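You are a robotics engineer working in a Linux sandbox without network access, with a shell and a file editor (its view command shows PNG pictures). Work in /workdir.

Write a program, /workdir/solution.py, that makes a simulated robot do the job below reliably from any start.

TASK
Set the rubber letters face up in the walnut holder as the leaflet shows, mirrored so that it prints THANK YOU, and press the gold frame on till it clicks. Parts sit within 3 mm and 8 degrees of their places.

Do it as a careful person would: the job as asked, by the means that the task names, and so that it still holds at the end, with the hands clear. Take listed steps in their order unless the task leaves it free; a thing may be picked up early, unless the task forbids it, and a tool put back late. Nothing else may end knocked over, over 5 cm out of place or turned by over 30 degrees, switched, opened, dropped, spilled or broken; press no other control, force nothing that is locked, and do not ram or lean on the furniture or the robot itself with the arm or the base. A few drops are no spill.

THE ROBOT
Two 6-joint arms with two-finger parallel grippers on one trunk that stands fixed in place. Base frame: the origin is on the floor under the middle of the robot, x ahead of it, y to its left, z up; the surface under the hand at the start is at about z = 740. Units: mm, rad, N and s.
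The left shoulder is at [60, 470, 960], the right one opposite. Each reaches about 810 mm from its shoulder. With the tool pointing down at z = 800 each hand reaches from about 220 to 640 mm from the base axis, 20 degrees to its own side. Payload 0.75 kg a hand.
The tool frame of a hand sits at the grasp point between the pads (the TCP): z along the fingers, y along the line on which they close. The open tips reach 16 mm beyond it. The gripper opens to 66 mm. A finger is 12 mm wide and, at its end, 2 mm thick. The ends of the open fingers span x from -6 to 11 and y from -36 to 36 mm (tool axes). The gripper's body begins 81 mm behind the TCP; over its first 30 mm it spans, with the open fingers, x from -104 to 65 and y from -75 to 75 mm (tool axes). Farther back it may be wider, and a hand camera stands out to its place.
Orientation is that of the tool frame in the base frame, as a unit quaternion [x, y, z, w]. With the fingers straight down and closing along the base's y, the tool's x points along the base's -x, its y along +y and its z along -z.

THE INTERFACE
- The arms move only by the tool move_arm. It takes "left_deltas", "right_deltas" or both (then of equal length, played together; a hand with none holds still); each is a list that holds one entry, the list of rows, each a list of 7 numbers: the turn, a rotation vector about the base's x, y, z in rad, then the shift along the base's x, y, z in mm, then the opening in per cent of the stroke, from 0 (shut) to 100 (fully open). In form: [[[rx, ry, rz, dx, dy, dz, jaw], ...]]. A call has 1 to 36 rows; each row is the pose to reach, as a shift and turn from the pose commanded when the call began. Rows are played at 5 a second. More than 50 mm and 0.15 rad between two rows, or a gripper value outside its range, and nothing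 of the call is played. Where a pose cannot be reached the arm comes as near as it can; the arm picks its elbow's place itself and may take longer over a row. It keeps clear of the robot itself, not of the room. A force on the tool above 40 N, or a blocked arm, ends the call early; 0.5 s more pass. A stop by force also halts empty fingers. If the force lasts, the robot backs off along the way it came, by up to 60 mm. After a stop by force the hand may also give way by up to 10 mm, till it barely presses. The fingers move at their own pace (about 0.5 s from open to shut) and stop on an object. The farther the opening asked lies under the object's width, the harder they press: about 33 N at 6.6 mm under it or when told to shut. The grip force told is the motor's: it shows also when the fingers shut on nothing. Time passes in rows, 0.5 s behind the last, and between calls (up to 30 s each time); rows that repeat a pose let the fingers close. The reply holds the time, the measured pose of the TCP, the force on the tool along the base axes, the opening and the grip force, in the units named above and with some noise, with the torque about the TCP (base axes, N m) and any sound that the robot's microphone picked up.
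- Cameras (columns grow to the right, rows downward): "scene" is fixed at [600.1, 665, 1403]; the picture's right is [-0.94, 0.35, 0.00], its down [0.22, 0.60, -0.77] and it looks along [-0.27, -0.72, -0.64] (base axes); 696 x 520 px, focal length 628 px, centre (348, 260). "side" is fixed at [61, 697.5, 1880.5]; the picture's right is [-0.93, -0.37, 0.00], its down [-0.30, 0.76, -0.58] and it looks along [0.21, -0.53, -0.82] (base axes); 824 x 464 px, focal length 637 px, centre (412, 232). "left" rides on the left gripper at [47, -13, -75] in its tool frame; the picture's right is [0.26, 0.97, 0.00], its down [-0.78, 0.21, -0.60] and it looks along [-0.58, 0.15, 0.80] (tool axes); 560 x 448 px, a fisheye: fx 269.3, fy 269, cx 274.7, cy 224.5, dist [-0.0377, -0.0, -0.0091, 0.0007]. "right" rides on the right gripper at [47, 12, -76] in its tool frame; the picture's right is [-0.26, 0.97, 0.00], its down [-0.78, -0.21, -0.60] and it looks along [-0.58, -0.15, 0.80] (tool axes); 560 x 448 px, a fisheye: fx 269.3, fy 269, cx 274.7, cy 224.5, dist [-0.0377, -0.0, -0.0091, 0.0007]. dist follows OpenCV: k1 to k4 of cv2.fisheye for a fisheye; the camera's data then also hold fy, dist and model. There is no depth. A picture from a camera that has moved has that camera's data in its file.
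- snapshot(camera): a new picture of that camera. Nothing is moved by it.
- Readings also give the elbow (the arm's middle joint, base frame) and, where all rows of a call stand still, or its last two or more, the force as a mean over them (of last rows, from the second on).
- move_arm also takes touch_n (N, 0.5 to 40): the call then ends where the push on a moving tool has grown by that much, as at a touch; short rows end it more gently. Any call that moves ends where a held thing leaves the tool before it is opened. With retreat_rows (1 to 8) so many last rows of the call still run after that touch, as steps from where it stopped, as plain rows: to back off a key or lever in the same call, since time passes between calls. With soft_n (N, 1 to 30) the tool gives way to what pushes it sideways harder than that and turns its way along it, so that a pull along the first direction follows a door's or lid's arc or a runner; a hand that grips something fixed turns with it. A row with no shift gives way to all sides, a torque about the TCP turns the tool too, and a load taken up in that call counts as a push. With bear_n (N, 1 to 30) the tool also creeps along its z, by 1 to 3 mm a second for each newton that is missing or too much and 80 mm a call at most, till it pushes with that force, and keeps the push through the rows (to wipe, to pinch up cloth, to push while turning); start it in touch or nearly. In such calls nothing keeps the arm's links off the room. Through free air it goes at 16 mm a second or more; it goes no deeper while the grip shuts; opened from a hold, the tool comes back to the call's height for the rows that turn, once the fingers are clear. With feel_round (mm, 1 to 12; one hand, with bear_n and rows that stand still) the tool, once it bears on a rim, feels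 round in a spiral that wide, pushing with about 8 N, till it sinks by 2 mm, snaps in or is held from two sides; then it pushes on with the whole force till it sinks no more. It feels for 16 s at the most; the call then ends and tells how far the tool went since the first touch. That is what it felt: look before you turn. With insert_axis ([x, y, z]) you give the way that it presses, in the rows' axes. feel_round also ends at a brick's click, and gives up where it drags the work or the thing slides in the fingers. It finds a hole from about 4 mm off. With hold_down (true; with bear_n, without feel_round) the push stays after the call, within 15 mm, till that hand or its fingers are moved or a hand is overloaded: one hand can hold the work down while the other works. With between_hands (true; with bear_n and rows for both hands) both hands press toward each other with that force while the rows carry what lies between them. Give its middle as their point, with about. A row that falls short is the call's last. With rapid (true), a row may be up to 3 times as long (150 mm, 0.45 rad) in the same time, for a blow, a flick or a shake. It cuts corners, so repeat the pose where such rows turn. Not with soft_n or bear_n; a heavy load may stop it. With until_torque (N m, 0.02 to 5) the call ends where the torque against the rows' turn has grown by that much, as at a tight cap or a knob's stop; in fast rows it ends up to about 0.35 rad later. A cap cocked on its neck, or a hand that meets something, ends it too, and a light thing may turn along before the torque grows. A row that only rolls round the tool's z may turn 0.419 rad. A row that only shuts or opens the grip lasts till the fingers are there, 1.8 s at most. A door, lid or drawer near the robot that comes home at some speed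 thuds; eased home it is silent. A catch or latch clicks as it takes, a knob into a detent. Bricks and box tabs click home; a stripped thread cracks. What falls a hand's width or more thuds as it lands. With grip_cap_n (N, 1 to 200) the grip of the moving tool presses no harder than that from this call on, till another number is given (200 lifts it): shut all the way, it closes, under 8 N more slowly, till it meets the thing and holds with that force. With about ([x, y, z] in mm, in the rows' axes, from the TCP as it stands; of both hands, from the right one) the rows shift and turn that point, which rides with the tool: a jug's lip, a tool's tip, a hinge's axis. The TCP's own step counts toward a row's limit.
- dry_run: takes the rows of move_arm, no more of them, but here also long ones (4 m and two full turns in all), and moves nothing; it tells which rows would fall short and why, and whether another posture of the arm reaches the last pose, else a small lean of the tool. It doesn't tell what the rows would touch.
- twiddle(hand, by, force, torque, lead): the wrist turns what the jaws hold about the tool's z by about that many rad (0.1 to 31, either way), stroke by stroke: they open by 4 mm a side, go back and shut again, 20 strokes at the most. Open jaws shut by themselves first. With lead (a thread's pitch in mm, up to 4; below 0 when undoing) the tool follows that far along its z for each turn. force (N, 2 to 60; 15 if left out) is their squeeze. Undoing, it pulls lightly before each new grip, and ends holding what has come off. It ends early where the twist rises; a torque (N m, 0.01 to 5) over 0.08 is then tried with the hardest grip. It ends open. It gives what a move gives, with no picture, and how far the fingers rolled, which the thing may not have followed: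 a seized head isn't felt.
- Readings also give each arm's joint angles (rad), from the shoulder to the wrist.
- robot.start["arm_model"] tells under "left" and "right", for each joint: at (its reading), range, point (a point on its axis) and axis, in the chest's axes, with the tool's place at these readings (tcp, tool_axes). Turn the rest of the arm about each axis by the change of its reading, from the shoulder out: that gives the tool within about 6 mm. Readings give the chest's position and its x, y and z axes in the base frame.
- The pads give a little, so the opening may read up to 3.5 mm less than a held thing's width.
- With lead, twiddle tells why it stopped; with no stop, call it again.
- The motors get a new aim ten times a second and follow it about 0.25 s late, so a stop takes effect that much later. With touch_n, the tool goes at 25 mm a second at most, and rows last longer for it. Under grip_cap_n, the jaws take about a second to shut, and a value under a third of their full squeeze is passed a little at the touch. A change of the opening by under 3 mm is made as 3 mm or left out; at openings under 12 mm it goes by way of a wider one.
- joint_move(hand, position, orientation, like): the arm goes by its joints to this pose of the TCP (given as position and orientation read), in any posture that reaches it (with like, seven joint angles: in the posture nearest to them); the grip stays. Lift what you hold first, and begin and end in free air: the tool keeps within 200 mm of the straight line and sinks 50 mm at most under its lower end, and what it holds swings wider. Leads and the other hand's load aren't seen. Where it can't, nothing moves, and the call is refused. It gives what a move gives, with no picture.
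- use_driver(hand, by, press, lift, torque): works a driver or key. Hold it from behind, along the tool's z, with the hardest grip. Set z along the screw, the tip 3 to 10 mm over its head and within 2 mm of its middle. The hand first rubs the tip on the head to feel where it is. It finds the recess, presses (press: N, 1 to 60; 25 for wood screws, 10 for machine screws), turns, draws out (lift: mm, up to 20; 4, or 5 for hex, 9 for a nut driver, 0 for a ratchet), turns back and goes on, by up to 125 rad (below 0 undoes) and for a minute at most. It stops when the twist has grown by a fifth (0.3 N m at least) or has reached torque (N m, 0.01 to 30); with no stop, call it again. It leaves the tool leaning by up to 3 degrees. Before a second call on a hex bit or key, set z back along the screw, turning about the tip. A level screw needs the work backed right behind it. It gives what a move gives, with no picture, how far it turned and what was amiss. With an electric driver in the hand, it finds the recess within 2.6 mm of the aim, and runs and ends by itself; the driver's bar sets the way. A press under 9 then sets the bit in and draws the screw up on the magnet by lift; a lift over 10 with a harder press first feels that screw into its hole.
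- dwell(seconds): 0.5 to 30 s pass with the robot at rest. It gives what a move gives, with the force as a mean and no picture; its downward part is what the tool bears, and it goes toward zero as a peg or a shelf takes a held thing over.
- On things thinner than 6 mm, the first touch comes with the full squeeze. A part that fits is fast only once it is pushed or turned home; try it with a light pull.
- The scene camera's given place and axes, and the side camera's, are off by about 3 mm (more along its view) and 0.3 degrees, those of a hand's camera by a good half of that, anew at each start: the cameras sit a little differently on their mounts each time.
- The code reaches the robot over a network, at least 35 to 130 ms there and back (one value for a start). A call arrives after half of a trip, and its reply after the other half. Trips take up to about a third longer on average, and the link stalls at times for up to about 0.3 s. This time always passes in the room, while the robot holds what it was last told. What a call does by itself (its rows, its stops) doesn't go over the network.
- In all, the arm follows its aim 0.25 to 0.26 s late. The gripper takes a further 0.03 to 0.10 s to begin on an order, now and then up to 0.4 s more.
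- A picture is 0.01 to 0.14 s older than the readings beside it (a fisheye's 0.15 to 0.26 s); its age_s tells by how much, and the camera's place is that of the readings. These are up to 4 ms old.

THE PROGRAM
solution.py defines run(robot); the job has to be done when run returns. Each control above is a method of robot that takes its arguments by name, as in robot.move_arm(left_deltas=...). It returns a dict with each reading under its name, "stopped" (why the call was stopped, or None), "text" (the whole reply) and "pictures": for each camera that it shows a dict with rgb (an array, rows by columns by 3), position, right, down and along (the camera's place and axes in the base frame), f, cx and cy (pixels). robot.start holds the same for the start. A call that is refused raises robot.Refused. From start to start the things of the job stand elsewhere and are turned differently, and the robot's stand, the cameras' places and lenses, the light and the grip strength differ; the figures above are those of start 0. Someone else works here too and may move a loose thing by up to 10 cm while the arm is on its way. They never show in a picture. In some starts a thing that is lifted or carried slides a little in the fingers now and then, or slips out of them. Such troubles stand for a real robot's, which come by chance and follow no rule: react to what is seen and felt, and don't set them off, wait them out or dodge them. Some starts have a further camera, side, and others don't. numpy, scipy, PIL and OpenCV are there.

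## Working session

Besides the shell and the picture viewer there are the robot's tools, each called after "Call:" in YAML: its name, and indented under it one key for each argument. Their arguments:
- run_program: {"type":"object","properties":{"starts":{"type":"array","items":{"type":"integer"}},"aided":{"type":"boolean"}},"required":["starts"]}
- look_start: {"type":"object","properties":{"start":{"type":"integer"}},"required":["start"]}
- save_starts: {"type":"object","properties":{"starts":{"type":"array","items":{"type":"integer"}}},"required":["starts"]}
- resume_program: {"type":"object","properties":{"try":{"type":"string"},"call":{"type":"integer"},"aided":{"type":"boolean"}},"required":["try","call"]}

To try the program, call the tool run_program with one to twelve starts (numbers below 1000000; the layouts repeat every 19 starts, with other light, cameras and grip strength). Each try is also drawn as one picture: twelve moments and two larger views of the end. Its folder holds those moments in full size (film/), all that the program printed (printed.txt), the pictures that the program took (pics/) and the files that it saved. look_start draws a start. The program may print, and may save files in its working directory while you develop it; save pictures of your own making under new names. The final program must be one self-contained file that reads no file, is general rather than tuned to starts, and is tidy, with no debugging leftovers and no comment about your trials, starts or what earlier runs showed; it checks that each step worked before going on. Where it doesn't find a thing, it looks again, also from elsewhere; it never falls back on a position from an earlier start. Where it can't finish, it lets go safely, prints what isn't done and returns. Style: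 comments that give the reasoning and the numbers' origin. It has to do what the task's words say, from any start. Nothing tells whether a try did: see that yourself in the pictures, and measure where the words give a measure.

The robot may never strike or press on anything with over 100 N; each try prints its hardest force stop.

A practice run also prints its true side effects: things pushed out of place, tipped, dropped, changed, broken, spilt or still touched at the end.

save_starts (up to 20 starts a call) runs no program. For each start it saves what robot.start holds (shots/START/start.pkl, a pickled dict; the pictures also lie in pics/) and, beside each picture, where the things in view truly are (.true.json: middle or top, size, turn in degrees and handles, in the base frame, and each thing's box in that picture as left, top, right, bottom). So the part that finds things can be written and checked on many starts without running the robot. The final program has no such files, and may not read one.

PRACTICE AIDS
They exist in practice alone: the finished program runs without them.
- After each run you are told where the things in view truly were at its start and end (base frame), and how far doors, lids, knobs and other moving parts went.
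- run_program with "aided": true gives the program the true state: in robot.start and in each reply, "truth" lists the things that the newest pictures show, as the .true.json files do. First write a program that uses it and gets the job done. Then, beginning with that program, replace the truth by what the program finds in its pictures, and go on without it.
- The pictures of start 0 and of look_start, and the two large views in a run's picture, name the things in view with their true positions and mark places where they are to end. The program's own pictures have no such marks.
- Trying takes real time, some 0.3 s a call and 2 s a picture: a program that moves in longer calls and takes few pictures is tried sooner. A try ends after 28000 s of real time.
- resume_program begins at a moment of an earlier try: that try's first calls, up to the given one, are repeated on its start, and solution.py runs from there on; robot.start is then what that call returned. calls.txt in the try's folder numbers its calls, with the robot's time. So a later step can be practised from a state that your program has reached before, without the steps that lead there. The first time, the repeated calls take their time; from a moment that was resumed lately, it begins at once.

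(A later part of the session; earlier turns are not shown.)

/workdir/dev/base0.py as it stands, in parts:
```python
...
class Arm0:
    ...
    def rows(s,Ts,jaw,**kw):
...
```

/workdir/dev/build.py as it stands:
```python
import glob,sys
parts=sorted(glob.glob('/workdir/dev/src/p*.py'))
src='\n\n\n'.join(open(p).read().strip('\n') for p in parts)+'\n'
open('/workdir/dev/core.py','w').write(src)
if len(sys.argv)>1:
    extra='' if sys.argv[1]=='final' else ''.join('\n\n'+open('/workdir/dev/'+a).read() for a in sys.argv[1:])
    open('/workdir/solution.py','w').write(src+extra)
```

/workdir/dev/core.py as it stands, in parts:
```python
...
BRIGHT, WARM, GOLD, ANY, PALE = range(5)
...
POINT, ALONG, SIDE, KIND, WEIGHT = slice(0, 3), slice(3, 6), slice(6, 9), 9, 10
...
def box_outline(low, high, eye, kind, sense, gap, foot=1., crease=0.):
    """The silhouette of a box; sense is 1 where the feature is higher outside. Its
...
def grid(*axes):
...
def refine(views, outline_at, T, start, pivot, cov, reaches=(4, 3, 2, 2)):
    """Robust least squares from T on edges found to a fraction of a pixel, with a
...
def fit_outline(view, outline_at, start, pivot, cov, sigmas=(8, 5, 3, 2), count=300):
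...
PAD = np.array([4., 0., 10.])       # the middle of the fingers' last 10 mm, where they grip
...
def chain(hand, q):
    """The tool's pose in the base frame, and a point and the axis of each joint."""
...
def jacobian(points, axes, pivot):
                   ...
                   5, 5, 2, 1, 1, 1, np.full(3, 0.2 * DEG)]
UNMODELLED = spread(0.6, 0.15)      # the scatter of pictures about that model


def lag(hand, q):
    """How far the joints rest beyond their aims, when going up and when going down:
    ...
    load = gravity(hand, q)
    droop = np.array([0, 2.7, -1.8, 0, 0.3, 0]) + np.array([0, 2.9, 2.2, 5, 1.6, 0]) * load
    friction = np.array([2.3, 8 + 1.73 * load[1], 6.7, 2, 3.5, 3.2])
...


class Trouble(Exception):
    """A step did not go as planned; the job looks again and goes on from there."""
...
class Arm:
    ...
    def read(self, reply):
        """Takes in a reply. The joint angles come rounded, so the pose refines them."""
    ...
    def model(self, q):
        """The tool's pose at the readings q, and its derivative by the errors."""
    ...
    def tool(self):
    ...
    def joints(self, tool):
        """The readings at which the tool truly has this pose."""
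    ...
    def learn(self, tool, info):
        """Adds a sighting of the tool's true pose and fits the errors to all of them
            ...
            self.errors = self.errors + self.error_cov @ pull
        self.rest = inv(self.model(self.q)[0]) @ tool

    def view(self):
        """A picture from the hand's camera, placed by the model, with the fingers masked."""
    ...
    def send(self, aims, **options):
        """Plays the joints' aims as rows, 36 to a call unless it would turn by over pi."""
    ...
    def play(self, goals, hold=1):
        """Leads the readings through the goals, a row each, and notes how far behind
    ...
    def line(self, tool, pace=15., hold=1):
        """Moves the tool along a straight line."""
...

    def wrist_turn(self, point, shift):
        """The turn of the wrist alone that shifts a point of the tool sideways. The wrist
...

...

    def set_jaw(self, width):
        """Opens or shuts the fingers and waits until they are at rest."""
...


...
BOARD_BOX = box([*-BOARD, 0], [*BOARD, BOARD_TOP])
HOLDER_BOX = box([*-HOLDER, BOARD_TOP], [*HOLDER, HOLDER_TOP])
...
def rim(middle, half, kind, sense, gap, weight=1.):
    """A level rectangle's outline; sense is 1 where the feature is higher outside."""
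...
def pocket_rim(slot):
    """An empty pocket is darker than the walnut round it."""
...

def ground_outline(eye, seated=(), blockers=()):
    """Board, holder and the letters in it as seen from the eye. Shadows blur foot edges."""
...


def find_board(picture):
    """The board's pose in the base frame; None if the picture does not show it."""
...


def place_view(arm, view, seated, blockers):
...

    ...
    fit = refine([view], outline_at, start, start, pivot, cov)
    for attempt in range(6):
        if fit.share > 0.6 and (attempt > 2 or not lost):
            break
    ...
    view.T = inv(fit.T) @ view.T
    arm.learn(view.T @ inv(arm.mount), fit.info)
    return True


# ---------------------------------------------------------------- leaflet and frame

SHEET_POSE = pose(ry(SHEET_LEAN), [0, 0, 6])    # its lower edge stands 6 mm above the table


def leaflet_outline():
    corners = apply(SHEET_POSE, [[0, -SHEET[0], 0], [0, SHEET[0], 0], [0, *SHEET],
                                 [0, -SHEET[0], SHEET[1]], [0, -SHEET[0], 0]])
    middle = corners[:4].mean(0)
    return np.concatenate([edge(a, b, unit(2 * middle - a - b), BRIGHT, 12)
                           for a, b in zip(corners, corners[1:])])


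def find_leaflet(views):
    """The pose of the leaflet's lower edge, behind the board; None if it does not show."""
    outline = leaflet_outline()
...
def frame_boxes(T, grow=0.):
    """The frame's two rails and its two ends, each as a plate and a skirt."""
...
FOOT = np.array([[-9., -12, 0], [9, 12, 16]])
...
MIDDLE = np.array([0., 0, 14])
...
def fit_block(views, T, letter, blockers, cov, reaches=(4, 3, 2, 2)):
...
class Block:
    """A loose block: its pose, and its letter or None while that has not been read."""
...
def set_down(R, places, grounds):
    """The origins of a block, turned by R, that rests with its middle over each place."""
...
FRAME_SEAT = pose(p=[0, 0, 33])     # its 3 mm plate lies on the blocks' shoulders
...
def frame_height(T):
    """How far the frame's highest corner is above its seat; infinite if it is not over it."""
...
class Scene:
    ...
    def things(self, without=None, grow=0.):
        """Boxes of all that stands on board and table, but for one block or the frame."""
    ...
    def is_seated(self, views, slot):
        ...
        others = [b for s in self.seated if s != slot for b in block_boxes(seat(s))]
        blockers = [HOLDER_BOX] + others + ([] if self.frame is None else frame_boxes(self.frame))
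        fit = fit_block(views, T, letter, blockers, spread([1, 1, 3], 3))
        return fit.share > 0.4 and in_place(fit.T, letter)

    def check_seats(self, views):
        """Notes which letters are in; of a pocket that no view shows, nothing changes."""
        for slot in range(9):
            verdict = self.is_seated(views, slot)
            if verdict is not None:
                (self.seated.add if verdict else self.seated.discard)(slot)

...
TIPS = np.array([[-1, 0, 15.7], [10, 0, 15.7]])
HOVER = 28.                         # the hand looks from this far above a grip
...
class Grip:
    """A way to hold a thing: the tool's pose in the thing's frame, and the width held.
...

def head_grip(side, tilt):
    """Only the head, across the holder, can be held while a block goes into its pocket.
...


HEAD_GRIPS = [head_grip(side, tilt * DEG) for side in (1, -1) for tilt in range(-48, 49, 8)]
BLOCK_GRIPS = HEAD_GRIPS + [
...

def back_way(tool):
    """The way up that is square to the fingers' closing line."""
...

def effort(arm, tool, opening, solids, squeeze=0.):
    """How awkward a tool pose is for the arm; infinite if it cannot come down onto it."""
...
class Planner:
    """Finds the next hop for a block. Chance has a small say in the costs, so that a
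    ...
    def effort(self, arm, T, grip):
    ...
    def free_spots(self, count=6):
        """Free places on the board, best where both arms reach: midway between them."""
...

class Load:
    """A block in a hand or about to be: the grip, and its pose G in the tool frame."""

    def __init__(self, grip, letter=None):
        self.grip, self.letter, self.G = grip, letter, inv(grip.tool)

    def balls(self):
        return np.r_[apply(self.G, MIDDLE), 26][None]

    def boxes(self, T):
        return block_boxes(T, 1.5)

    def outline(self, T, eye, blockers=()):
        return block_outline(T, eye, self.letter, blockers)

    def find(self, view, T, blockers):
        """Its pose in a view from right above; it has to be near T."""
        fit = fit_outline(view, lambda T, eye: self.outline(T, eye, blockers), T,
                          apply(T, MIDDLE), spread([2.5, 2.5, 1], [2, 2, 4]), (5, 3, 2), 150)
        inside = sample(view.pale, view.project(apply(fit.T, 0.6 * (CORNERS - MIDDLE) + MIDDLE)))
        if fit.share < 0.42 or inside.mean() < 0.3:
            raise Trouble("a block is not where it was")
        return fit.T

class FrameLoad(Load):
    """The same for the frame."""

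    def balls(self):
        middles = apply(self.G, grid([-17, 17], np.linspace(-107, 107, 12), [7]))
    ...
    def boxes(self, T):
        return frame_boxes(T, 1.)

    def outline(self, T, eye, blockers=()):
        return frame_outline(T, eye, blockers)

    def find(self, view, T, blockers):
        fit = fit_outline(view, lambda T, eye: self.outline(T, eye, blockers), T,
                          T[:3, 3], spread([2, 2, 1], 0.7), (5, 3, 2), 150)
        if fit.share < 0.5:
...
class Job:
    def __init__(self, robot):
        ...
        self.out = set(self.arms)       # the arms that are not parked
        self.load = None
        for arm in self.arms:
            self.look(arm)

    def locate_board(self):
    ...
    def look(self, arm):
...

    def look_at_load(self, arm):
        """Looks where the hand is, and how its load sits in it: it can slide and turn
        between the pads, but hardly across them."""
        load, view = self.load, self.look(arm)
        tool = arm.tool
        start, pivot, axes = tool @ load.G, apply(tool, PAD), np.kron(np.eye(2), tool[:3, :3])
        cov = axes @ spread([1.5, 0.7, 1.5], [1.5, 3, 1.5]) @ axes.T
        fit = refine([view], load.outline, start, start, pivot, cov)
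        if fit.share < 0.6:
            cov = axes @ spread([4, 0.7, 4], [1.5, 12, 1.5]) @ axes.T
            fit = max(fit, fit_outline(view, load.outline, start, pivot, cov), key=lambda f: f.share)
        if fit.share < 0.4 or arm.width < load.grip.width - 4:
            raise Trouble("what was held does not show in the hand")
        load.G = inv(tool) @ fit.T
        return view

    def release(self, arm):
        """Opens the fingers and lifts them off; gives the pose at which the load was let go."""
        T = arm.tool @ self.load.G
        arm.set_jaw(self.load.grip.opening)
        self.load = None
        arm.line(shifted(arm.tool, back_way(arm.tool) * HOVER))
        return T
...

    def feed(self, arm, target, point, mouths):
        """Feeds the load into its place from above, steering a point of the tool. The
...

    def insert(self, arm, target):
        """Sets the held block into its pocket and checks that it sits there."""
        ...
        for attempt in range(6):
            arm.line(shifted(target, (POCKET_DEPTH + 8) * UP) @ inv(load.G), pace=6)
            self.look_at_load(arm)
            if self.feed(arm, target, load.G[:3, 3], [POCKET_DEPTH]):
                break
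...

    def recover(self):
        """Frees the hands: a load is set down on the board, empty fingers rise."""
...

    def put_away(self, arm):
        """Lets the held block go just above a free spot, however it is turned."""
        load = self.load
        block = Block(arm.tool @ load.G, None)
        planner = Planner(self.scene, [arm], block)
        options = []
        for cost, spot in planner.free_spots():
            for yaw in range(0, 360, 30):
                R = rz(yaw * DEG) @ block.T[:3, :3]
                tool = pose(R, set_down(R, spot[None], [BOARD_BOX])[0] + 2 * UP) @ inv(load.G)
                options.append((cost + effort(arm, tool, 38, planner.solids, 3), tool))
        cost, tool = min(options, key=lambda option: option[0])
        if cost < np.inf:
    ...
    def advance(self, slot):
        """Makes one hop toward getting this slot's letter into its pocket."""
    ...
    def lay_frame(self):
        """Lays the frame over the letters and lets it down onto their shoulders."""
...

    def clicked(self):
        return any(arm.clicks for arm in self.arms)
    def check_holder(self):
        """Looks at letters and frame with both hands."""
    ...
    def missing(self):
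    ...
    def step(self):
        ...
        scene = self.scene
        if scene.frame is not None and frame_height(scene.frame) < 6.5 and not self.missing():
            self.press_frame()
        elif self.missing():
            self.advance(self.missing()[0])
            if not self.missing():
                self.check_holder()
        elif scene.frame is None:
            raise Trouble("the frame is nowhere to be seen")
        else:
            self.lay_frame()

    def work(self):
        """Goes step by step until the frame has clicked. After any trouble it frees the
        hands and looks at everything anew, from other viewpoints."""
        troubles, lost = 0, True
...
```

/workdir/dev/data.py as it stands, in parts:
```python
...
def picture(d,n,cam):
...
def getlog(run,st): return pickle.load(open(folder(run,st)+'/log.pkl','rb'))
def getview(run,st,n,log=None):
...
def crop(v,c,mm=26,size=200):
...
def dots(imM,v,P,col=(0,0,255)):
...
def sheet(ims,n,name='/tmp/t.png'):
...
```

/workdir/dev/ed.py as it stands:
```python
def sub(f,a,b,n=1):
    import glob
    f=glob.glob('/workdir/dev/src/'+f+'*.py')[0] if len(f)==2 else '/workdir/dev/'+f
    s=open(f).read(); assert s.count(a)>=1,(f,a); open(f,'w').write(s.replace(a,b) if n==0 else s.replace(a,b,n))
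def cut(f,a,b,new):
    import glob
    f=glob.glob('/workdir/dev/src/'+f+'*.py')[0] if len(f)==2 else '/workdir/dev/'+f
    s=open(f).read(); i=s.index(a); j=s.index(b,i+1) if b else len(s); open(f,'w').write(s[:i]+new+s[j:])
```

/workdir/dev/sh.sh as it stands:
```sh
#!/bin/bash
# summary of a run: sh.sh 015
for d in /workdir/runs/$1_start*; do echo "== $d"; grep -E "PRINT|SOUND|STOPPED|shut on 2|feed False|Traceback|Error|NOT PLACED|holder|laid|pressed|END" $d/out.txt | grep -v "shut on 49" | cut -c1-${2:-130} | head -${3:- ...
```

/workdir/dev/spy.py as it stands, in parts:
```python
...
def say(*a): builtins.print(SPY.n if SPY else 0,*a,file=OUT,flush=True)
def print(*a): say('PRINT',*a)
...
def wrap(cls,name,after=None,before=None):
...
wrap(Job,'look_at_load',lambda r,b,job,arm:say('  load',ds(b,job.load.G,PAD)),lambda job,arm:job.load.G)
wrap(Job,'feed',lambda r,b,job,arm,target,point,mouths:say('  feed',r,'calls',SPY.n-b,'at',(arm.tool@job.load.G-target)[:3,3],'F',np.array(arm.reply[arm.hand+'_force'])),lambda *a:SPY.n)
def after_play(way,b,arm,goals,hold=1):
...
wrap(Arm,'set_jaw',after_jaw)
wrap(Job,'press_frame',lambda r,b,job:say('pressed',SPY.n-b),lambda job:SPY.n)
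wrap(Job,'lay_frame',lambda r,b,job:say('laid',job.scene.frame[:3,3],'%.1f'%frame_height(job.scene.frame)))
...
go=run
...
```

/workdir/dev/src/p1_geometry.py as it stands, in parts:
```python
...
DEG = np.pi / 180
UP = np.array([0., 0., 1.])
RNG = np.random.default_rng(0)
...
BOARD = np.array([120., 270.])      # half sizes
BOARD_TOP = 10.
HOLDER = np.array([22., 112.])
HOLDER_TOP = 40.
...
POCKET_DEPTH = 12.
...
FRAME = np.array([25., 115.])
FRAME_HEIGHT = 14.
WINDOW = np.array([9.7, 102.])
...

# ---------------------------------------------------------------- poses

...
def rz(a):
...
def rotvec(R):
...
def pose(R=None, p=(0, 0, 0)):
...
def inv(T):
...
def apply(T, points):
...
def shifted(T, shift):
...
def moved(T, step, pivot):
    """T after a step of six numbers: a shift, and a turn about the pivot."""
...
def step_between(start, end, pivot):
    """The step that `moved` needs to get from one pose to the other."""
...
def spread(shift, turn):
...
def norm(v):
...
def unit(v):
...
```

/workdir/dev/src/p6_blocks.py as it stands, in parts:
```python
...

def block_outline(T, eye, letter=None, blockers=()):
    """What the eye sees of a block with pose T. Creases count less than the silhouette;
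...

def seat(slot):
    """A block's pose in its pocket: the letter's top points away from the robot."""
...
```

```bash
cd /workdir/dev
cat > e1.py <<'E'
from ed import *
cut('p5','def ground_outline(','def find_board(','''def unhidden(outline, eye, blockers):
    blockers = [(HOLDER_BOX[0], HOLDER_BOX[1] - 0.1), *blockers]
    return outline[~hidden(outline[:, POINT], eye, blockers)]


def board_outline(eye):
    """Shadows blur the foot edges, so these count less."""
    return box_outline([*-BOARD, 0], [*BOARD, BOARD_TOP], eye, WARM, -1, 8, 0.3)


def holder_outline(eye, seated=()):
    return np.concatenate([
        box_outline([*-HOLDER, BOARD_TOP], [*HOLDER, HOLDER_TOP], eye, BRIGHT, 1, 4, 0.3, 0.5),
        *(seated_face(slot) if slot in seated else pocket_rim(slot) for slot in range(9))])


def ground_outline(eye, seated=(), blockers=()):
    """Board, holder and the letters in it as seen from the eye."""
    return unhidden(np.r_[board_outline(eye), holder_outline(eye, seated)], eye, blockers)


''')
sub('p5','''    arm.learn(view.T @ inv(arm.mount), fit.info)
    return True
''','''    arm.learn(view.T @ inv(arm.mount), fit.info)
    return True


def place_by_holder(arm, view, seated, blockers):
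    """The holder has a millimetre or two of play between its cleats. For putting parts
    onto it, the board only gives a first word on the hand's place, the holder the last."""
    start, pivot, eye = np.eye(4), arm.tool[:3, 3], view.eye
    board, holder = (unhidden(outline, eye, blockers) for outline in (
        board_outline(eye), np.concatenate([holder_outline(eye, seated)]
                                           + [seated_glyph(slot, eye) for slot in seated])))
    fit = refine([view], lambda T, eye: board, start, start, pivot, arm.doubt())
    cov = np.linalg.inv(np.linalg.inv(arm.doubt()) + fit.info) + spread([1, 1, 0], [0, 0, 0.4])
    fit = refine([view], lambda T, eye: holder, start, fit.T, pivot, cov)
    if fit.share > 0.45:
        view.T = inv(fit.T) @ view.T
        arm.correct(view.T @ inv(arm.mount))
    return fit
''')
sub('p4','''        self.rest = inv(self.model(self.q)[0]) @ tool
''','''        self.correct(tool)

    def correct(self, tool):
        """Takes this as the tool's true pose, for the moves up to the next picture."""
        self.rest = inv(self.model(self.q)[0]) @ tool
''')
cut('p6','def block_outline(','def seat(','''def glyph_outline(letter, eye):
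    """The raised letter shows its base on the eye's side and its top on the other."""
    glyph = glyph_edges(letter).copy()
    glyph[glyph[:, SIDE] @ eye > 0, 2] = HEAD[1, 2]
    return glyph


def block_outline(T, eye, letter=None, blockers=()):
    """What the eye sees of a block with pose T. Creases count less than the silhouette."""
    own = apply(inv(T), eye)
    to_eye = own - BODY_EDGES[:, POINT]
    facing = sum((to_eye * BODY_EDGES[:, k:k + 3]).sum(1) > 0 for k in (11, 14))
    outline = BODY_EDGES[facing > 0, :11]
    outline[:, WEIGHT] = np.where(facing[facing > 0] == 1, 1, 0.3)
    outline = outline[~hidden(outline[:, POINT], own, block_boxes(grow=-0.15))]
    if letter and unit(own - BLOCK_TOP * UP)[2] > 0.35:
        outline = np.r_[outline, glyph_outline(letter, own)]
    return outline[~hidden(apply(T, outline[:, POINT]), eye, blockers)]


''')
s=open('src/p6_blocks.py').read().rstrip('\n')+'''


def seated_glyph(slot, eye):
    T = seat(slot)
    glyph = glyph_outline(LETTERS[slot], apply(inv(T), eye))
    return np.c_[apply(T, glyph[:, POINT]), glyph[:, ALONG] @ T[:3, :3].T,
                 glyph[:, SIDE] @ T[:3, :3].T, glyph[:, KIND], 0.3 * glyph[:, WEIGHT]]
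'''
open('src/p6_blocks.py','w').write(s)
E
python3 e1.py; python3 build.py; cat > t5.py <<'E'
from data import *
class A:
    def doubt(s): return 2*UNMODELLED+spread(0.3,0.08)
    def correct(s,t): s.new=t
import sys
for st in (12,0,6,9,2,16):
  log=getlog('015',st); print('start',st); rows=[]
  for e in log:
    if e[0]!='look' or e[8] is None or abs(e[4][0,3])>50: continue
    v=getview('015',st,e[1],log)
    h=[x for k,x in v.truth.items() if 'holder' in k][0]
    a=A(); a.tool=v.tool; a.mount=inv(v.tool)@v.T; a.new=v.tool
    T=v.tool@v.G; fr=e[5]>30
    held=frame_boxes(T,1.) if fr else block_boxes(T,1.5)
    f=place_by_holder(a,v,v.scene.seated,v.scene.things(grow=1.5)+held)
    d=step_between(v.tool,a.new,T[:3,3])
    rows.append(np.r_[d[:3],d[3:]/DEG,f.share])
    if fr or st==2: print(e[1],'F' if fr else 'b',h['centre'][:2],h['yaw'],d[:3].round(1),(d[3:]/DEG).round(2),round(f.share,2),round(f.seen))
  print(np.std(rows,0),np.mean(rows,0))
E
python3 t5.py
```

```text
start 12
224 F [419.0, -65.0] -90.0 [ 0.1  0.  -0.1] [-0.02  0.09  0.07] 0.51 130
226 F [419.0, -65.0] -90.0 [ 0. -0.  0.] [0. 0. 0.] 0.33 89
233 F [419.0, -64.0] -90.0 [-1.   0.1 -0.1] [ 0.14 -0.04 -0.13] 0.49 97
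236 F [419.0, -64.0] -90.0 [-0. -0.  0.] [0. 0. 0.] 0.42 103
245 F [420.0, -64.0] -90.0 [-0. -0.  0.] [0. 0. 0.] 0.31 90
254 F [420.0, -64.0] -90.0 [-0. -0.  0.] [0. 0. 0.] 0.35 90
262 F [420.0, -64.0] -90.0 [-0. -0.  0.] [0. 0. 0.] 0.25 100
273 F [421.0, -64.0] -90.0 [-0. -0.  0.] [0. 0. 0.] 0.33 94
281 F [420.0, -64.0] -90.0 [-0. -0.  0.] [0. 0. 0.] 0.32 102
[0.19 0.13 0.12 0.03 0.04 0.03 0.12] [-0.02  0.06 -0.12  0.01  0.02 -0.01  0.5 ]
start 0
338 F [419.0, 35.0] -90.0 [ 0.1 -0.1 -0.2] [ 0.05  0.08 -0.11] 0.47 129
340 F [419.0, 35.0] -90.0 [-0.  0.  0.] [0. 0. 0.] 0.38 102
347 F [420.0, 34.0] -90.0 [-0.  0.  0.] [0. 0. 0.] 0.43 98
350 F [419.0, 34.0] -90.0 [ 0.1 -0.  -0.1] [-0.02  0.05 -0.01] 0.45 91
357 F [419.0, 34.0] -90.0 [-0.  0.  0.] [0. 0. 0.] 0.45 97
[0.08 0.45 0.26 0.05 0.05 0.04 0.09] [ 0.03  0.25 -0.23  0.01  0.03 -0.02  0.55]
start 6
268 F [419.0, 34.0] -90.0 [ 0.   0.2 -0.2] [0.01 0.1  0.02] 0.55 120
270 F [419.0, 34.0] -90.0 [0. 0. 0.] [0. 0. 0.] 0.38 82
281 F [420.0, 34.0] -90.0 [0. 0. 0.] [0. 0. 0.] 0.34 90
287 F [419.0, 34.0] -90.0 [0. 0. 0.] [0. 0. 0.] 0.35 87
[0.08 0.22 0.23 0.06 0.05 0.05 0.1 ] [ 0.01  0.09 -0.16  0.02  0.01  0.02  0.53]
start 9
293 F [419.0, -66.0] -90.0 [ 0.1  0.2 -0. ] [0.01 0.01 0.05] 0.5 114
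295 F [419.0, -66.0] -90.0 [ 0. -0. -0.] [0. 0. 0.] 0.39 81
304 F [420.0, -64.0] -90.0 [ 0. -0. -0.] [0. 0. 0.] 0.38 89
312 F [419.0, -66.0] -90.0 [ 0. -0. -0.] [0. 0. 0.] 0.43 88
[0.08 0.32 0.35 0.04 0.06 0.03 0.08] [-0.    0.2  -0.29 -0.01  0.03 -0.    0.56]
start 2
85 b [420.0, -115.0] -90.0 [-0.1  0.1  0. ] [-0.05  0.   -0.1 ] 0.59 113
87 b [420.0, -115.0] -90.0 [-0.1  0.   0. ] [-0.02  0.01 -0.08] 0.69 105
109 b [420.0, -115.0] -90.0 [-0.  0. -0.] [ 0.01 -0.04 -0.02] 0.6 131
111 b [420.0, -115.0] -90.0 [-0.  0. -0.] [ 0.01 -0.05 -0.01] 0.66 136
127 b [420.0, -115.0] -90.0 [-0.1 -0.  -0.1] [-0.02  0.   -0.05] 0.57 96
129 b [420.0, -115.0] -90.0 [-0.   0.  -0.1] [ 0.01 -0.   -0.02] 0.57 98
145 b [420.0, -115.0] -90.0 [-0.   0.1 -0.2] [ 0.    0.03 -0.02] 0.58 165
147 b [420.0, -115.0] -90.0 [-0.   0.1 -0.1] [-0.02  0.02 -0.01] 0.53 150
163 b [420.0, -114.0] -90.0 [ 0.  -0.2 -0. ] [0.03 0.04 0.02] 0.69 117
165 b [420.0, -114.0] -90.0 [-0.  -0.1  0. ] [ 0.02 -0.01 -0.  ] 0.71 117
184 b [420.0, -115.0] -90.0 [-0.1 -0.  -0.5] [-0.03  0.08 -0.01] 0.59 141
186 b [420.0, -115.0] -90.0 [-0.1 -0.  -0.6] [-0.04  0.1   0.01] 0.57 144
210 b [420.0, -115.0] -90.0 [-0.1 -0.2 -0.5] [ 0.02  0.1  -0.03] 0.54 125
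212 b [420.0, -115.0] -90.0 [-0.  -0.1 -0.2] [ 0.03  0.04 -0.01] 0.55 129
221 b [420.0, -115.0] -90.0 [-0.  -0.  -0.2] [ 0.02  0.04 -0.01] 0.54 138
295 b [420.0, -115.0] -90.0 [ 0.1 -0.  -0.1] [ 0.08  0.08 -0.06] 0.51 140
297 b [420.0, -115.0] -90.0 [-0.1 -0.  -0.3] [ 0.04  0.08 -0.02] 0.48 148
314 b [420.0, -115.0] -90.0 [ 0.1  0.  -0. ] [ 0.04 -0.02 -0.05] 0.52 109
316 b [420.0, -115.0] -90.0 [ 0.   0.  -0.1] [ 0.05 -0.03 -0.  ] 0.47 130
337 F [420.0, -115.0] -90.0 [ 0.1 -0.5  0.1] [-0.02  0.05 -0.02] 0.61 64
339 F [420.0, -115.0] -90.0 [-0. -0. -0.] [0. 0. 0.] 0.4 85
343 F [419.0, -115.0] -90.0 [-0. -0. -0.] [0. 0. 0.] 0.31 92
[0.06 0.12 0.18 0.03 0.04 0.03 0.09] [-0.02 -0.03 -0.14  0.01  0.02 -0.02  0.56]
start 16
329 F [469.0, -15.0] -90.0 [ 0.1  0.5 -0.1] [-0.01  0.08  0.04] 0.6 122
331 F [469.0, -15.0] -90.0 [-0. -0. -0.] [0. 0. 0.] 0.4 71
337 F [469.0, -15.0] -90.0 [-0. -0. -0.] [0. 0. 0.] 0.42 74
[0.07 0.26 0.3  0.07 0.03 0.07 0.09] [-0.01  0.09 -0.16  0.04  0.01 -0.05  0.6 ]
```

```bash
cd /workdir/dev; cat > t6.py <<'E'
from data import *
ims=[]
for st,n in ((12,226),(12,245),(12,262),(12,281),(6,281),(16,331)):
    v=getview('015',st,n); T=v.tool@v.G; eye=v.eye
    bl=v.scene.things(grow=1.5)+frame_boxes(T,1.)
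    g=unhidden(np.concatenate([seated_glyph(s,eye) for s in range(9)]),eye,bl); g[:,WEIGHT]/=.3
    h=unhidden(holder_outline(eye,set(range(9))),eye,bl)
    pivot=v.tool[:3,3]; cov=spread([1.2,1.2,.6],[.15,.15,.4])
    f=fit_outline(v,lambda T,e:g,np.eye(4),pivot,cov,(5,3,2))
    f2=refine([v],lambda T,e:h,f.T,f.T,pivot,cov*1e-4)
    print(st,n,round(f.share,2),round(f.seen),'rest',round(f2.share,2),round(f2.seen),step_between(np.eye(4),f.T,np.array([0,0,56.]))*np.r_[1,1,1,57,57,57])
    im=crop(v,np.array([0,0,56.]),50,560); dots(im,v,apply(f.T,g[:,POINT])); dots(im,v,apply(f.T,h[:,POINT]),(255,0,0)); ims.append(im[0])
sheet(ims,3)
E
python3 t6.py
```

```text
12 226 0.75 169 rest 0.38 38 [ 1.33 -0.29  1.6  -0.1  -0.    0.02]
12 245 0.69 169 rest 0.41 39 [ 1.85  0.12  1.16 -0.14 -0.01  0.21]
12 262 0.7 169 rest 0.37 48 [ 1.97 -0.53  1.4  -0.08 -0.01 -0.07]
12 281 0.62 169 rest 0.4 49 [ 1.02  0.04  2.24 -0.05 -0.    0.39]
6 281 0.69 148 rest 0.34 45 [ 1.51 -0.48  1.49  0.05 -0.01  0.07]
16 331 0.65 134 rest 0.51 30 [ 0.22 -1.18  1.6   0.09 -0.01  0.02]
```

View /tmp/t.png

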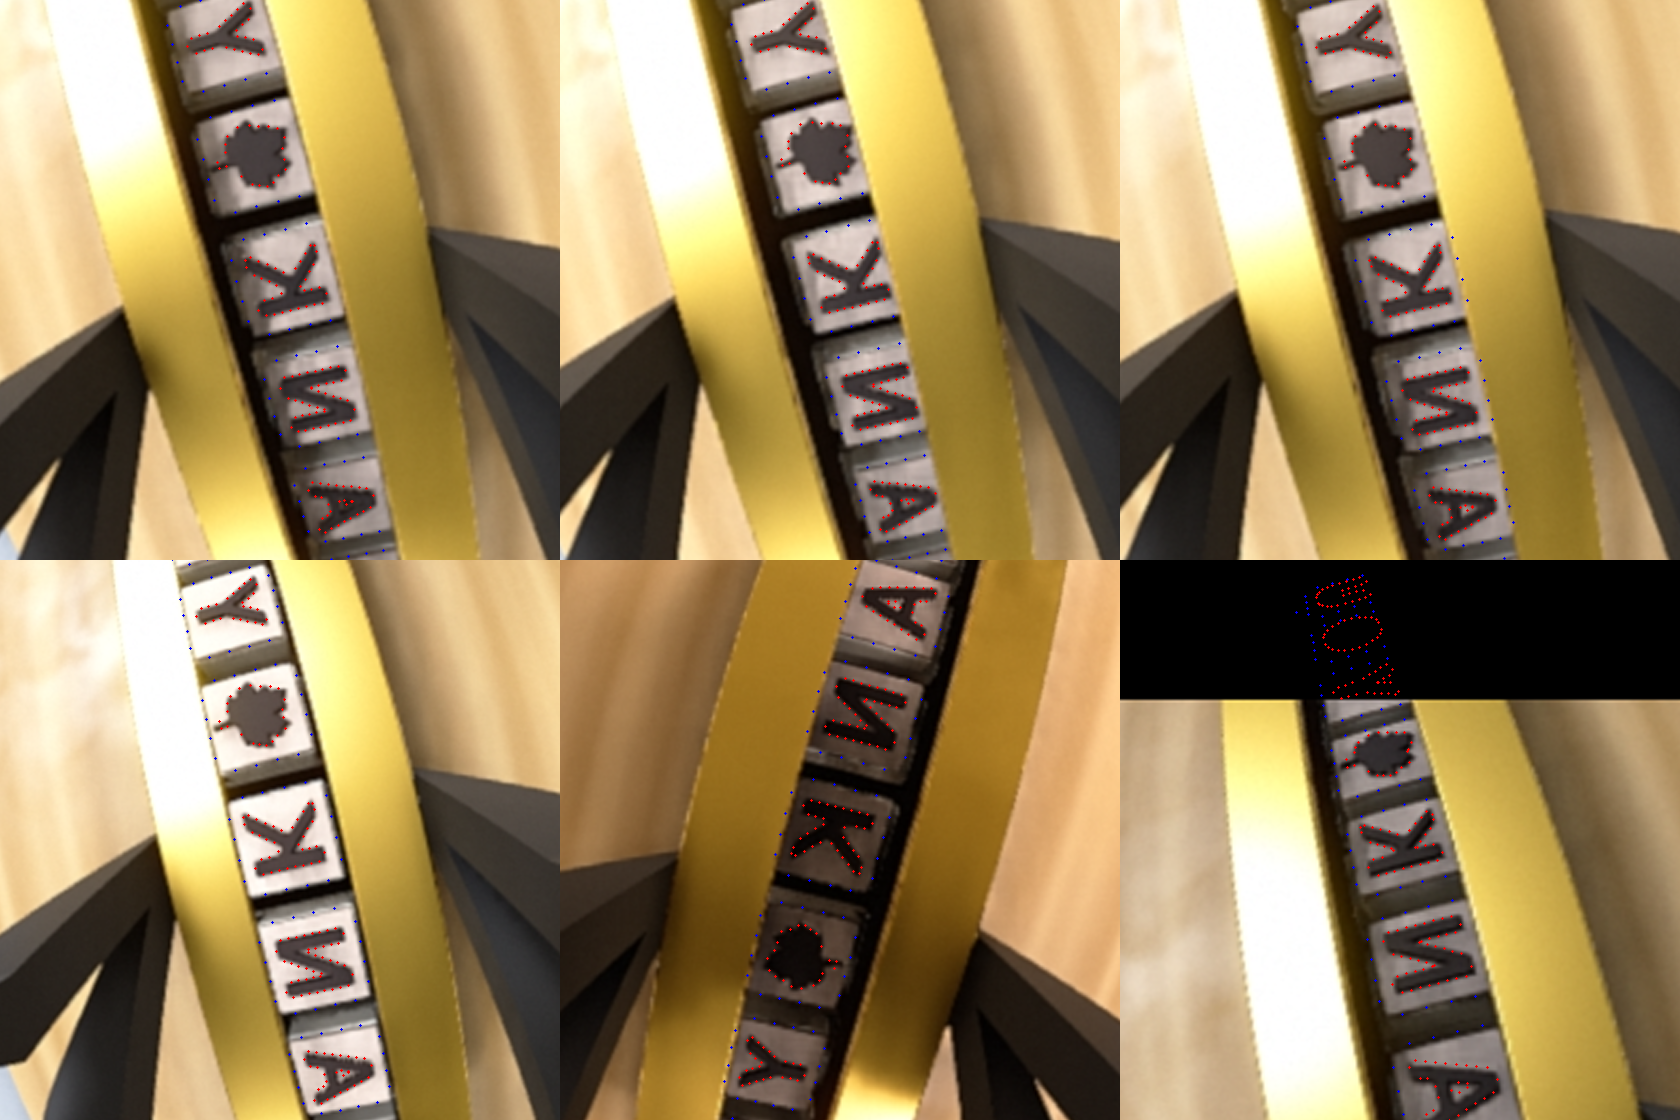

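```bash
cd /workdir/dev; cat > e2.py <<'E'
from ed import *
cut('p5','def unhidden(','def find_board(','''def ground_outline(eye, seated=(), blockers=()):
    """Board, holder and the letters in it as seen from the eye. Shadows blur foot edges."""
    outline = np.concatenate([
        box_outline([*-HOLDER, BOARD_TOP], [*HOLDER, HOLDER_TOP], eye, BRIGHT, 1, 4, 0.3, 0.5),
        box_outline([*-BOARD, 0], [*BOARD, BOARD_TOP], eye, WARM, -1, 8, 0.3),
        *(seated_face(slot) if slot in seated else pocket_rim(slot) for slot in range(9))])
    blockers = [(HOLDER_BOX[0], HOLDER_BOX[1] - 0.1), *blockers]
    return outline[~hidden(outline[:, POINT], eye, blockers)]


''')
cut('p5','def place_by_holder(','# ------','''def place_by_letters(arm, view, blockers):
    """The holder has a millimetre or two of play between its cleats. While the frame
    hides it, only the letters in the frame's window tell where it stands."""
    glyphs = np.concatenate([seated_glyph(slot, view.eye) for slot in range(9)])
    glyphs = glyphs[~hidden(glyphs[:, POINT], view.eye, blockers)]
    fit = fit_outline(view, lambda T, eye: glyphs, np.eye(4), arm.tool[:3, 3],
                      spread(1.2, [0.15, 0.15, 0.4]), (5, 3, 2))
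    if fit.share > 0.5:
        view.T = inv(fit.T) @ view.T
        arm.correct(view.T @ inv(arm.mount))


''')
sub('p6','glyph[:, KIND], 0.3 * glyph[:, WEIGHT]]','glyph[:, KIND:]]')

# arm
cut('p4','    def wrist_turn(','    def set_jaw(','''    def wrist_turn(self, point, shift, yaw=0.):
        """The turn of the wrist alone that shifts a point of the tool sideways. The wrist
        has the least friction, and 1 mm costs it only 0.3 degrees of lean."""
        T, points, axes = chain(self.hand, self.q + self.errors[:6])
        J = jacobian(points, axes, apply(T, point))[:, 3:]
        wanted = np.r_[self.base[:3, :3].T @ [*shift[:2], 0], 0, 0, yaw]
        weight = np.array([1, 1, 0.1, 10, 10, 100])     # height and lean count little
        turn = np.linalg.lstsq(J * weight[:, None], wanted * weight, rcond=None)[0]
        return np.r_[0, 0, 0, turn]

    def trim(self, point, tool, length=0.):
        """By the wrist, brings a point of the tool over its place at this tool pose to
        0.25 mm, and as well the end of a load of this length."""
        for _ in range(3):
            miss = step_between(self.tool, tool, apply(self.tool, point))
            if max(norm(miss[:2]), abs(miss[5]) * length) < 0.25:
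                break
            self.play([self.q + self.wrist_turn(point, miss, miss[5] * bool(length))], hold=0)

    def push(self, point, newtons):
        """Bears down with a point of the tool that touches, then eases off. Each joint is
        aimed past its place by what it yields to that force, so the point stays put."""
        T, points, axes = chain(self.hand, self.q)
        torque = -newtons * jacobian(points, axes, apply(T, point))[2] / 1000
        shares = [*np.linspace(0, 1, 7)[1:], 1, 1, 1, 1, 0.5, 0]
        self.send([self.aim + share * YIELD * torque for share in shares])

''')
sub('p4','''def lag(hand, q):''','''YIELD = np.array([0, 2.9, 2.2, 5, 1.6, 0]) / 1000      # of each joint, in rad per N m


def lag(hand, q):''')
sub('p4','''UNMODELLED = spread(0.6, 0.15)      # the scatter of pictures about that model


YIELD''','''UNMODELLED = spread(0.6, 0.15)      # the scatter of pictures about that model
YIELD''')
sub('p4','np.array([0, 2.9, 2.2, 5, 1.6, 0]) * load','1000 * YIELD * load')

# planning
cut('p9','def head_grip(','HEAD_GRIPS =','''def top_grip(across, side, tilt, point, width):
    """A grip whose lowest fingertip, not its pads' middle, is as high as the point."""
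    grip = Grip(across, side, tilt, np.array(point, float), width)
    grip.tool[2, 3] += point[2] - apply(grip.tool, TIPS)[:, 2].min()
    return grip


# Only the head, across the holder, can be held while a block goes into its pocket. The
# tips stay 3.5 mm above the foot's shoulders, or the board, as the arm may land 3 mm low.
''')
cut('p9','HEAD_GRIPS =','def back_way(','''LEANS = [(side, tilt * DEG) for side in (1, -1) for tilt in range(-48, 49, 8)]
HEAD_GRIPS = [top_grip([0, 1, 0], *lean, [0, 0, FOOT[1, 2] + 3.5], 18.) for lean in LEANS]
BLOCK_GRIPS = HEAD_GRIPS + [
    Grip(across, side, tilt * DEG, height * UP, width)
    for across, height, width in (([1, 0, 0], 14, 18.), ([0, 1, 0], 9, 24.))
    for side in (1, -1) for tilt in range(-180, 180, 9)]

# The frame is held across its skirt, and pressed by a fingertip on each of its rails.
FRAME_GRIPS = [top_grip([1, 0, 0], *lean, [0, y, 3.5], 2 * FRAME[0])
               for lean in LEANS for y in range(-60, 61, 15)]
PRESS_OPENING = FRAME[0] + WINDOW[0] - 3
PRESS_POSES = [FRAME_SEAT @ top_grip([1, 0, 0], *lean, FRAME_HEIGHT * UP, 0).tool
               for lean in LEANS]


''')

# scene
sub('p8','''        """Notes which letters are in; of a pocket that no view shows, nothing changes."""
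        for slot in range(9):
''','''        """Notes which letters are in; of a pocket that no view shows, nothing changes."""
        if self.frame is not None and norm(self.frame[:2, 3]) < FRAME[0]:
            return                  # the frame covers them
        for slot in range(9):
''')
sub('p8','''        blockers = [HOLDER_BOX] + others + ([] if self.frame is None else frame_boxes(self.frame))
        fit = fit_block(views, T, letter, blockers, spread([1, 1, 3], 3))''','''        fit = fit_block(views, T, letter, [HOLDER_BOX] + others, spread([1, 1, 3], 3))''')

# job
cut('pa','class Load:','    def outline(','''class Load:
    """A block in a hand or about to be: the grip, and its pose G in the tool frame."""

    # Its play in the fingers (across them, along them, upward), and a likely turn.
    PLAY, TURN = spread([0.7, 1.5, 1.5], [3, 1.5, 1.5]), 9 * DEG

    def __init__(self, grip, letter=None):
        self.grip, self.letter, self.G = grip, letter, inv(grip.tool)

    def balls(self):
        return np.r_[apply(self.G, MIDDLE), 26][None]

    def boxes(self, T):
        return block_boxes(T, 1.5)

    def places(self, scene, arm):
        """Poses just above the board at which it could be let go, each with a cost."""
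        T = arm.tool @ self.G
        return [(cost, pose(R, set_down(R, spot[None], [BOARD_BOX])[0] + 2 * UP))
                for cost, spot in Planner(scene, [arm], Block(T, None)).free_spots()
                for R in (rz(yaw * DEG) @ T[:3, :3] for yaw in range(0, 360, 30))]

''')
sub('pa','''    """The same for the frame."""

''','''    """The same for the frame, which the pads hold upright by its flat sides."""

    PLAY, TURN = spread([0.7, 1.5, 1.5], [2, 0.3, 1]), 3 * DEG

''')
sub('pa','''        return frame_boxes(T, 1.)

''','''        return frame_boxes(T, 1.)

    def places(self, scene, arm):
        return [(abs(x) / 100, pose(R, [x, 0, BOARD_TOP + 1]))
                for x in (-85, -70, 70, 85) for R in (rz(0), rz(np.pi))
                if R[:, 0] @ (arm.tool @ self.G)[:3, 0] > 0]

''')
cut('pa','    def look_at_load(','    def release(','''    def look_at_load(self, arm):
        """Looks where the hand is, and how its load sits in it. It can slide and turn
        between the pads, but hardly across them, and a slide down is the likeliest."""
        load, view = self.load, self.look(arm)
        tool = arm.tool
        start, pivot, across, up = tool @ load.G, apply(tool, PAD), tool[:3, 1], back_way(tool)
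        axes = np.kron(np.eye(2), np.c_[across, np.cross(up, across), up])
        fits = [refine([view], load.outline, T, T, pivot, axes @ load.PLAY @ axes.T)
                for T in (moved(start, axes @ [0, along, rise, turn * load.TURN, 0, 0], pivot)
                          for along, rise, turn in grid([-3, 0, 3], [-9, -6, -3, 0, 3], [-1, 0, 1]))]

        def merit(fit):
            _, along, rise, turn = (step_between(start, fit.T, pivot) @ axes)[:4]
            return fit.share - 0.01 * (2 * abs(along) + max(-rise, 3 * rise) + abs(turn) / DEG)

        fit = max(fits, key=merit)
        if fit.share < 0.45 or arm.width < load.grip.width - 4:
            raise Trouble("what was held does not show in the hand")
        load.G = inv(tool) @ fit.T
        return view

''')
cut('pa','    def feed(','    def insert(','''    def feed(self, arm, target):
        """Feeds the held block into its pocket; tells whether it has got past the rim."""
        def depth():
            return HOLDER_TOP - apply(arm.tool, foot)[2]

        foot = self.load.G[:3, 3]
        above = shifted(target, (POCKET_DEPTH + 2.5) * UP) @ inv(self.load.G)
        arm.line(above, pace=4)
        arm.trim(foot, above)
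        tool = shifted(arm.tool, (depth() - 5.5) * UP)
        arm.line(tool, pace=2)
        if depth() < 2.5:
            # With the arm's spring on it, rub it round in a spiral until it drops in.
            miss = (target[:3, 3] - apply(arm.tool, foot))[:2]
            turns = np.linspace(0, 5 * np.pi, 20)
            spiral = (0.6 + turns / 11)[:, None] * np.c_[np.cos(turns), np.sin(turns)]
            q = np.r_[arm.joints(tool)[:3], arm.q[3:]]
            arm.play([q + arm.wrist_turn(foot, miss + step) for step in [*spiral, 0]])
        return depth() > 2.5

''')
sub('pa','''            arm.line(shifted(target, (POCKET_DEPTH + 8) * UP) @ inv(load.G), pace=6)
            self.look_at_load(arm)
            if self.feed(arm, target, load.G[:3, 3], [POCKET_DEPTH]):''','''            if effort(arm, target @ inv(load.G), load.grip.width, self.scene.solids(), 4) == np.inf:
                raise Trouble(f"{load.letter} has turned too far in the fingers")
            arm.line(shifted(target, (POCKET_DEPTH + 8) * UP) @ inv(load.G), pace=6)
            self.look_at_load(arm)
            if self.feed(arm, target):''')
sub('pa','''    def recover(self):''','''    def hook(self, arm, target, end):
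        """Lowers one end of the held frame first, 2 mm too far out, draws its skirt against
        the holder's end, and tips the other end down. So the holder sets its place
        lengthwise, and the rails close over the letters one after the other."""
        corner, outward = FRAME_SEAT[:3, 3] + [0, end * FRAME[1], 0], np.array([0, end, 0])
        pitch = np.array([-end * 3 * DEG, 0, 0])        # keeps the other end 12 mm higher
        point = apply(self.load.G @ inv(target), corner)
        above = moved(target, np.r_[2 * outward + 13 * UP, pitch], corner) @ inv(self.load.G)
        arm.line(above, pace=4)
        arm.trim(point, above, 2 * FRAME[1])
        arm.line(shifted(arm.tool, (corner[2] + 2 - apply(arm.tool, point)[2]) * UP), pace=2)
        arm.play([arm.q + arm.wrist_turn(point, -pull * outward) for pull in (2, 4)])
        arm.line(moved(arm.tool, np.r_[-3 * UP, -pitch], apply(arm.tool, point)), pace=2)

    def recover(self):''')
cut('pa','    def put_away(','    # ------','''    def put_away(self, arm):
        """Lets the load go just above a free place, however it is turned."""
        load, solids = self.load, self.scene.solids()
        cost, tool = min(((cost + effort(arm, T @ inv(load.G), load.grip.opening, solids, 3),
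                           T @ inv(load.G)) for cost, T in load.places(self.scene, arm)),
                         key=lambda option: option[0])
        if cost < np.inf:
            self.go(arm, shifted(tool, HOVER * UP))
            arm.line(tool, pace=6)
        self.release(arm)

''')
cut('pa','''        for attempt in range(6):
            arm.line(shifted(target, 22''','    def clicked(','''        for end in (1, -1) * 3:
            arm.line(shifted(target, 22 * UP) @ inv(load.G), pace=8)
            if self.look_at_frame(arm) > 0:
                self.hook(arm, target, end)
            if self.look_at_frame(arm) < 5:     # at 7 mm its skirt stands on the holder
                break
            arm.line(shifted(arm.tool, 18 * UP))
        else:
            raise Trouble("the frame does not go over the letters")
        scene.frame, self.presses = self.release(arm), 0

    def look_at_frame(self, arm):
        """Tells how high the held frame is above its seat."""
        view = self.look_at_load(arm)
        place_by_letters(arm, view, self.load.boxes(arm.tool @ self.load.G))
        return frame_height(arm.tool @ self.load.G)

    def press_frame(self):
        """Presses on the middle of the frame's rails, harder each time, until it clicks."""
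        solids = self.scene.solids(without=self.scene.frame)
        cost, arm, tool = min(((effort(arm, tool, PRESS_OPENING, solids) + 0.2 * RNG.random(),
                                arm, tool) for arm in self.arms for tool in PRESS_POSES),
                              key=lambda option: option[0])
        if cost == np.inf:
            raise Trouble("no hand gets onto the frame")
        self.presses += 1
        arm.jaw = PRESS_OPENING
        self.go(arm, shifted(tool, HOVER * UP))
        self.look(arm)
        arm.line(shifted(tool, 6 * UP), pace=8)
        arm.trim(PAD, tool)
        arm.line(shifted(arm.tool, (tool[2, 3] - 1 - arm.tool[2, 3]) * UP), pace=2)
        for newtons in (18, 25, 32):    # push fits take up to 30 N; the arm stops at 40
            if not self.clicked():
                arm.push(PAD, newtons)
        arm.line(shifted(tool, HOVER * UP))
        if not self.clicked():
            raise Trouble("the frame does not click")

''')
sub('pa','''            if self.look_at_frame(arm) > 0:
                self.hook(arm, target, end)
''','''            self.look_at_frame(arm)
            self.hook(arm, target, end)
''')
sub('pa','''        self.load = None
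        for arm in self.arms:
            self.look(arm)''','''        self.load = None
        self.presses = 0                # on the frame, since it was laid on
        for arm in self.arms:
            self.look(arm)''')
cut('pa','''        if scene.frame is not None and frame_height(scene.frame) < 6.5''','    def work(','''        if self.missing():
            self.advance(self.missing()[0])
            if not self.missing():
                self.check_holder()
        elif scene.frame is None:
            raise Trouble("the frame is nowhere to be seen")
        elif frame_height(scene.frame) < 6 and self.presses < 3:
            self.press_frame()
        else:
            self.lay_frame()

''')
sub('spy.py',"lambda r,b,job,arm,target,point,mouths:say(","lambda r,b,job,arm,target:say(")
sub('spy.py',"wrap(Job,'press_frame'","""def truth_of(name):
    t=[x for k,x in SPY.truth.items() if name in k]; h=[x for k,x in SPY.truth.items() if 'holder' in k]
    return (np.array(t[0]['centre'])-[*h[0]['centre'][:2],740],t[0].get('tilt'),t[0].get('foot_top_z')) if t and h else ''
wrap(Job,'look_at_frame',lambda r,b,job,arm:say('  frame h %.1f'%r,apply(arm.tool@job.load.G,[0,0,7]),rotvec((arm.tool@job.load.G)[:3,:3]@(rz(0) if (arm.tool@job.load.G)[0,0]>0 else rz(np.pi)))/DEG,'true',*truth_of('frame')))
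wrap(Arm,'push',lambda r,b,arm,p,n:say('  push',n,apply(arm.tool,p),arm.reply[arm.hand+'_force']))
wrap(Job,'press_frame'""")
E
python3 e2.py; python3 build.py spy.py; cat > t7.py <<'E'
from data import *
import time
# look_at_load / look_at_frame offline, and frame location with the frame on
class A:
    def correct(s,t): s.tool=t
for st,ns in ((12,(224,226,233,236,245,254,262,273,281)),(0,(338,340,347,357)),(9,(312,)),(16,(329,331,337))):
  for n in ns:
    v=getview('015',st,n); a=A(); a.tool=v.tool; a.mount=inv(v.tool)@v.T; a.width=v.width
    j=Job.__new__(Job); j.load=FrameLoad(FRAME_GRIPS[0]); j.load.G=v.G; j.look=lambda arm:v
    t0=time.time(); h=j.look_at_frame(a); T=a.tool@j.load.G
    t=[x for k,x in v.truth.items() if 'frame' in k][0]; ho=[x for k,x in v.truth.items() if 'holder' in k][0]
    c=apply(T,grid([-25,25],[-115,115],[0,14]))[:,2]+740
    print(st,n,'%.1f'%h,apply(T,[0,0,7]).round(1),c.min().round(1),c.max().round(1),'true',np.array(t['centre'])-[*ho['centre'][:2],740],t['foot_top_z'],'%.1fs'%(time.time()-t0))
E
python3 t7.py
```

```text
12 224 inf [44.6 -0.3 68.6] 801.4 815.7 true [44.  0. 69.] [802.0, 817.0] 0.3s
12 226 20.9 [-0.6 -0.9 60.3] 792.6 807.9 true [-1.  0. 61.] [794.0, 809.0] 0.3s
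12 233 6.1 [-0.  -0.2 42.6] 772.1 793.1 true [ 0.  1. 44.] [773.0, 795.0] 0.3s
12 236 21.2 [-0.6 -1.8 61. ] 793.8 808.2 true [-1.  0. 62.] [795.0, 810.0] 0.3s
12 245 23.2 [-2.4 -0.8 60.4] 790.6 810.2 true [-3.  1. 61.] [790.0, 813.0] 0.3s
12 254 19.7 [-1.7 -0.3 58.4] 790.2 806.6 true [-2.  2. 60.] [790.0, 810.0] 0.3s
12 262 27.1 [-1.7  0.  61. ] 788.0 814.1 true [-3.  2. 62.] [788.0, 817.0] 0.3s
12 273 inf [-3.2 -0.2 59.6] 785.5 813.8 true [-4.  2. 61.] [785.0, 818.0] 0.3s
12 281 5.4 [ 0.4  1.5 42.1] 771.7 792.4 true [-1.  2. 45.] [772.0, 798.0] 0.3s
0 338 inf [46.3  0.6 70.9] 803.8 818.0 true [46.  0. 72.] [804.0, 819.0] 0.3s
0 340 21.5 [ 0.6  1.6 60.4] 792.3 808.5 true [ 1.  0. 61.] [793.0, 809.0] 0.3s
0 347 5.6 [ 0.   0.5 43.2] 773.7 792.6 true [-1. -1. 44.] [773.0, 794.0] 0.3s
0 357 1.4 [ 0.4  0.7 41.3] 774.2 788.4 true [ 0. -1. 42.] [774.0, 790.0] 0.3s
9 312 3.7 [ 0.1 -1.2 41.7] 772.6 790.7 true [ 0.  0. 43.] [773.0, 793.0] 0.3s
16 329 inf [44.   0.5 69.3] 800.3 818.3 true [43.  0. 69.] [802.0, 816.0] 0.3s
16 331 19.0 [-1.4 -0.8 58.3] 790.5 806.0 true [-1. -1. 59.] [791.0, 808.0] 0.3s
16 337 0.0 [ 1.  -0.4 39.8] 772.7 787.0 true [ 0.  1. 42.] [774.0, 791.0] 0.3s
```

```bash
cd /workdir/dev; python3 - <<'E'
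from ed import *
sub('pa',"if self.look_at_frame(arm) < 5:     # at 7 mm its skirt stands on the holder","if self.look_at_frame(arm) < 4:     # at 7 mm its skirt would stand on the holder")
sub('sh.sh','holder|laid|','holder|laid|frame h|push|')
E
python3 build.py spy.py; python3 plantest.py 2>&1 | tail -5 | cut -c1-200
```

```text
(no output)
```

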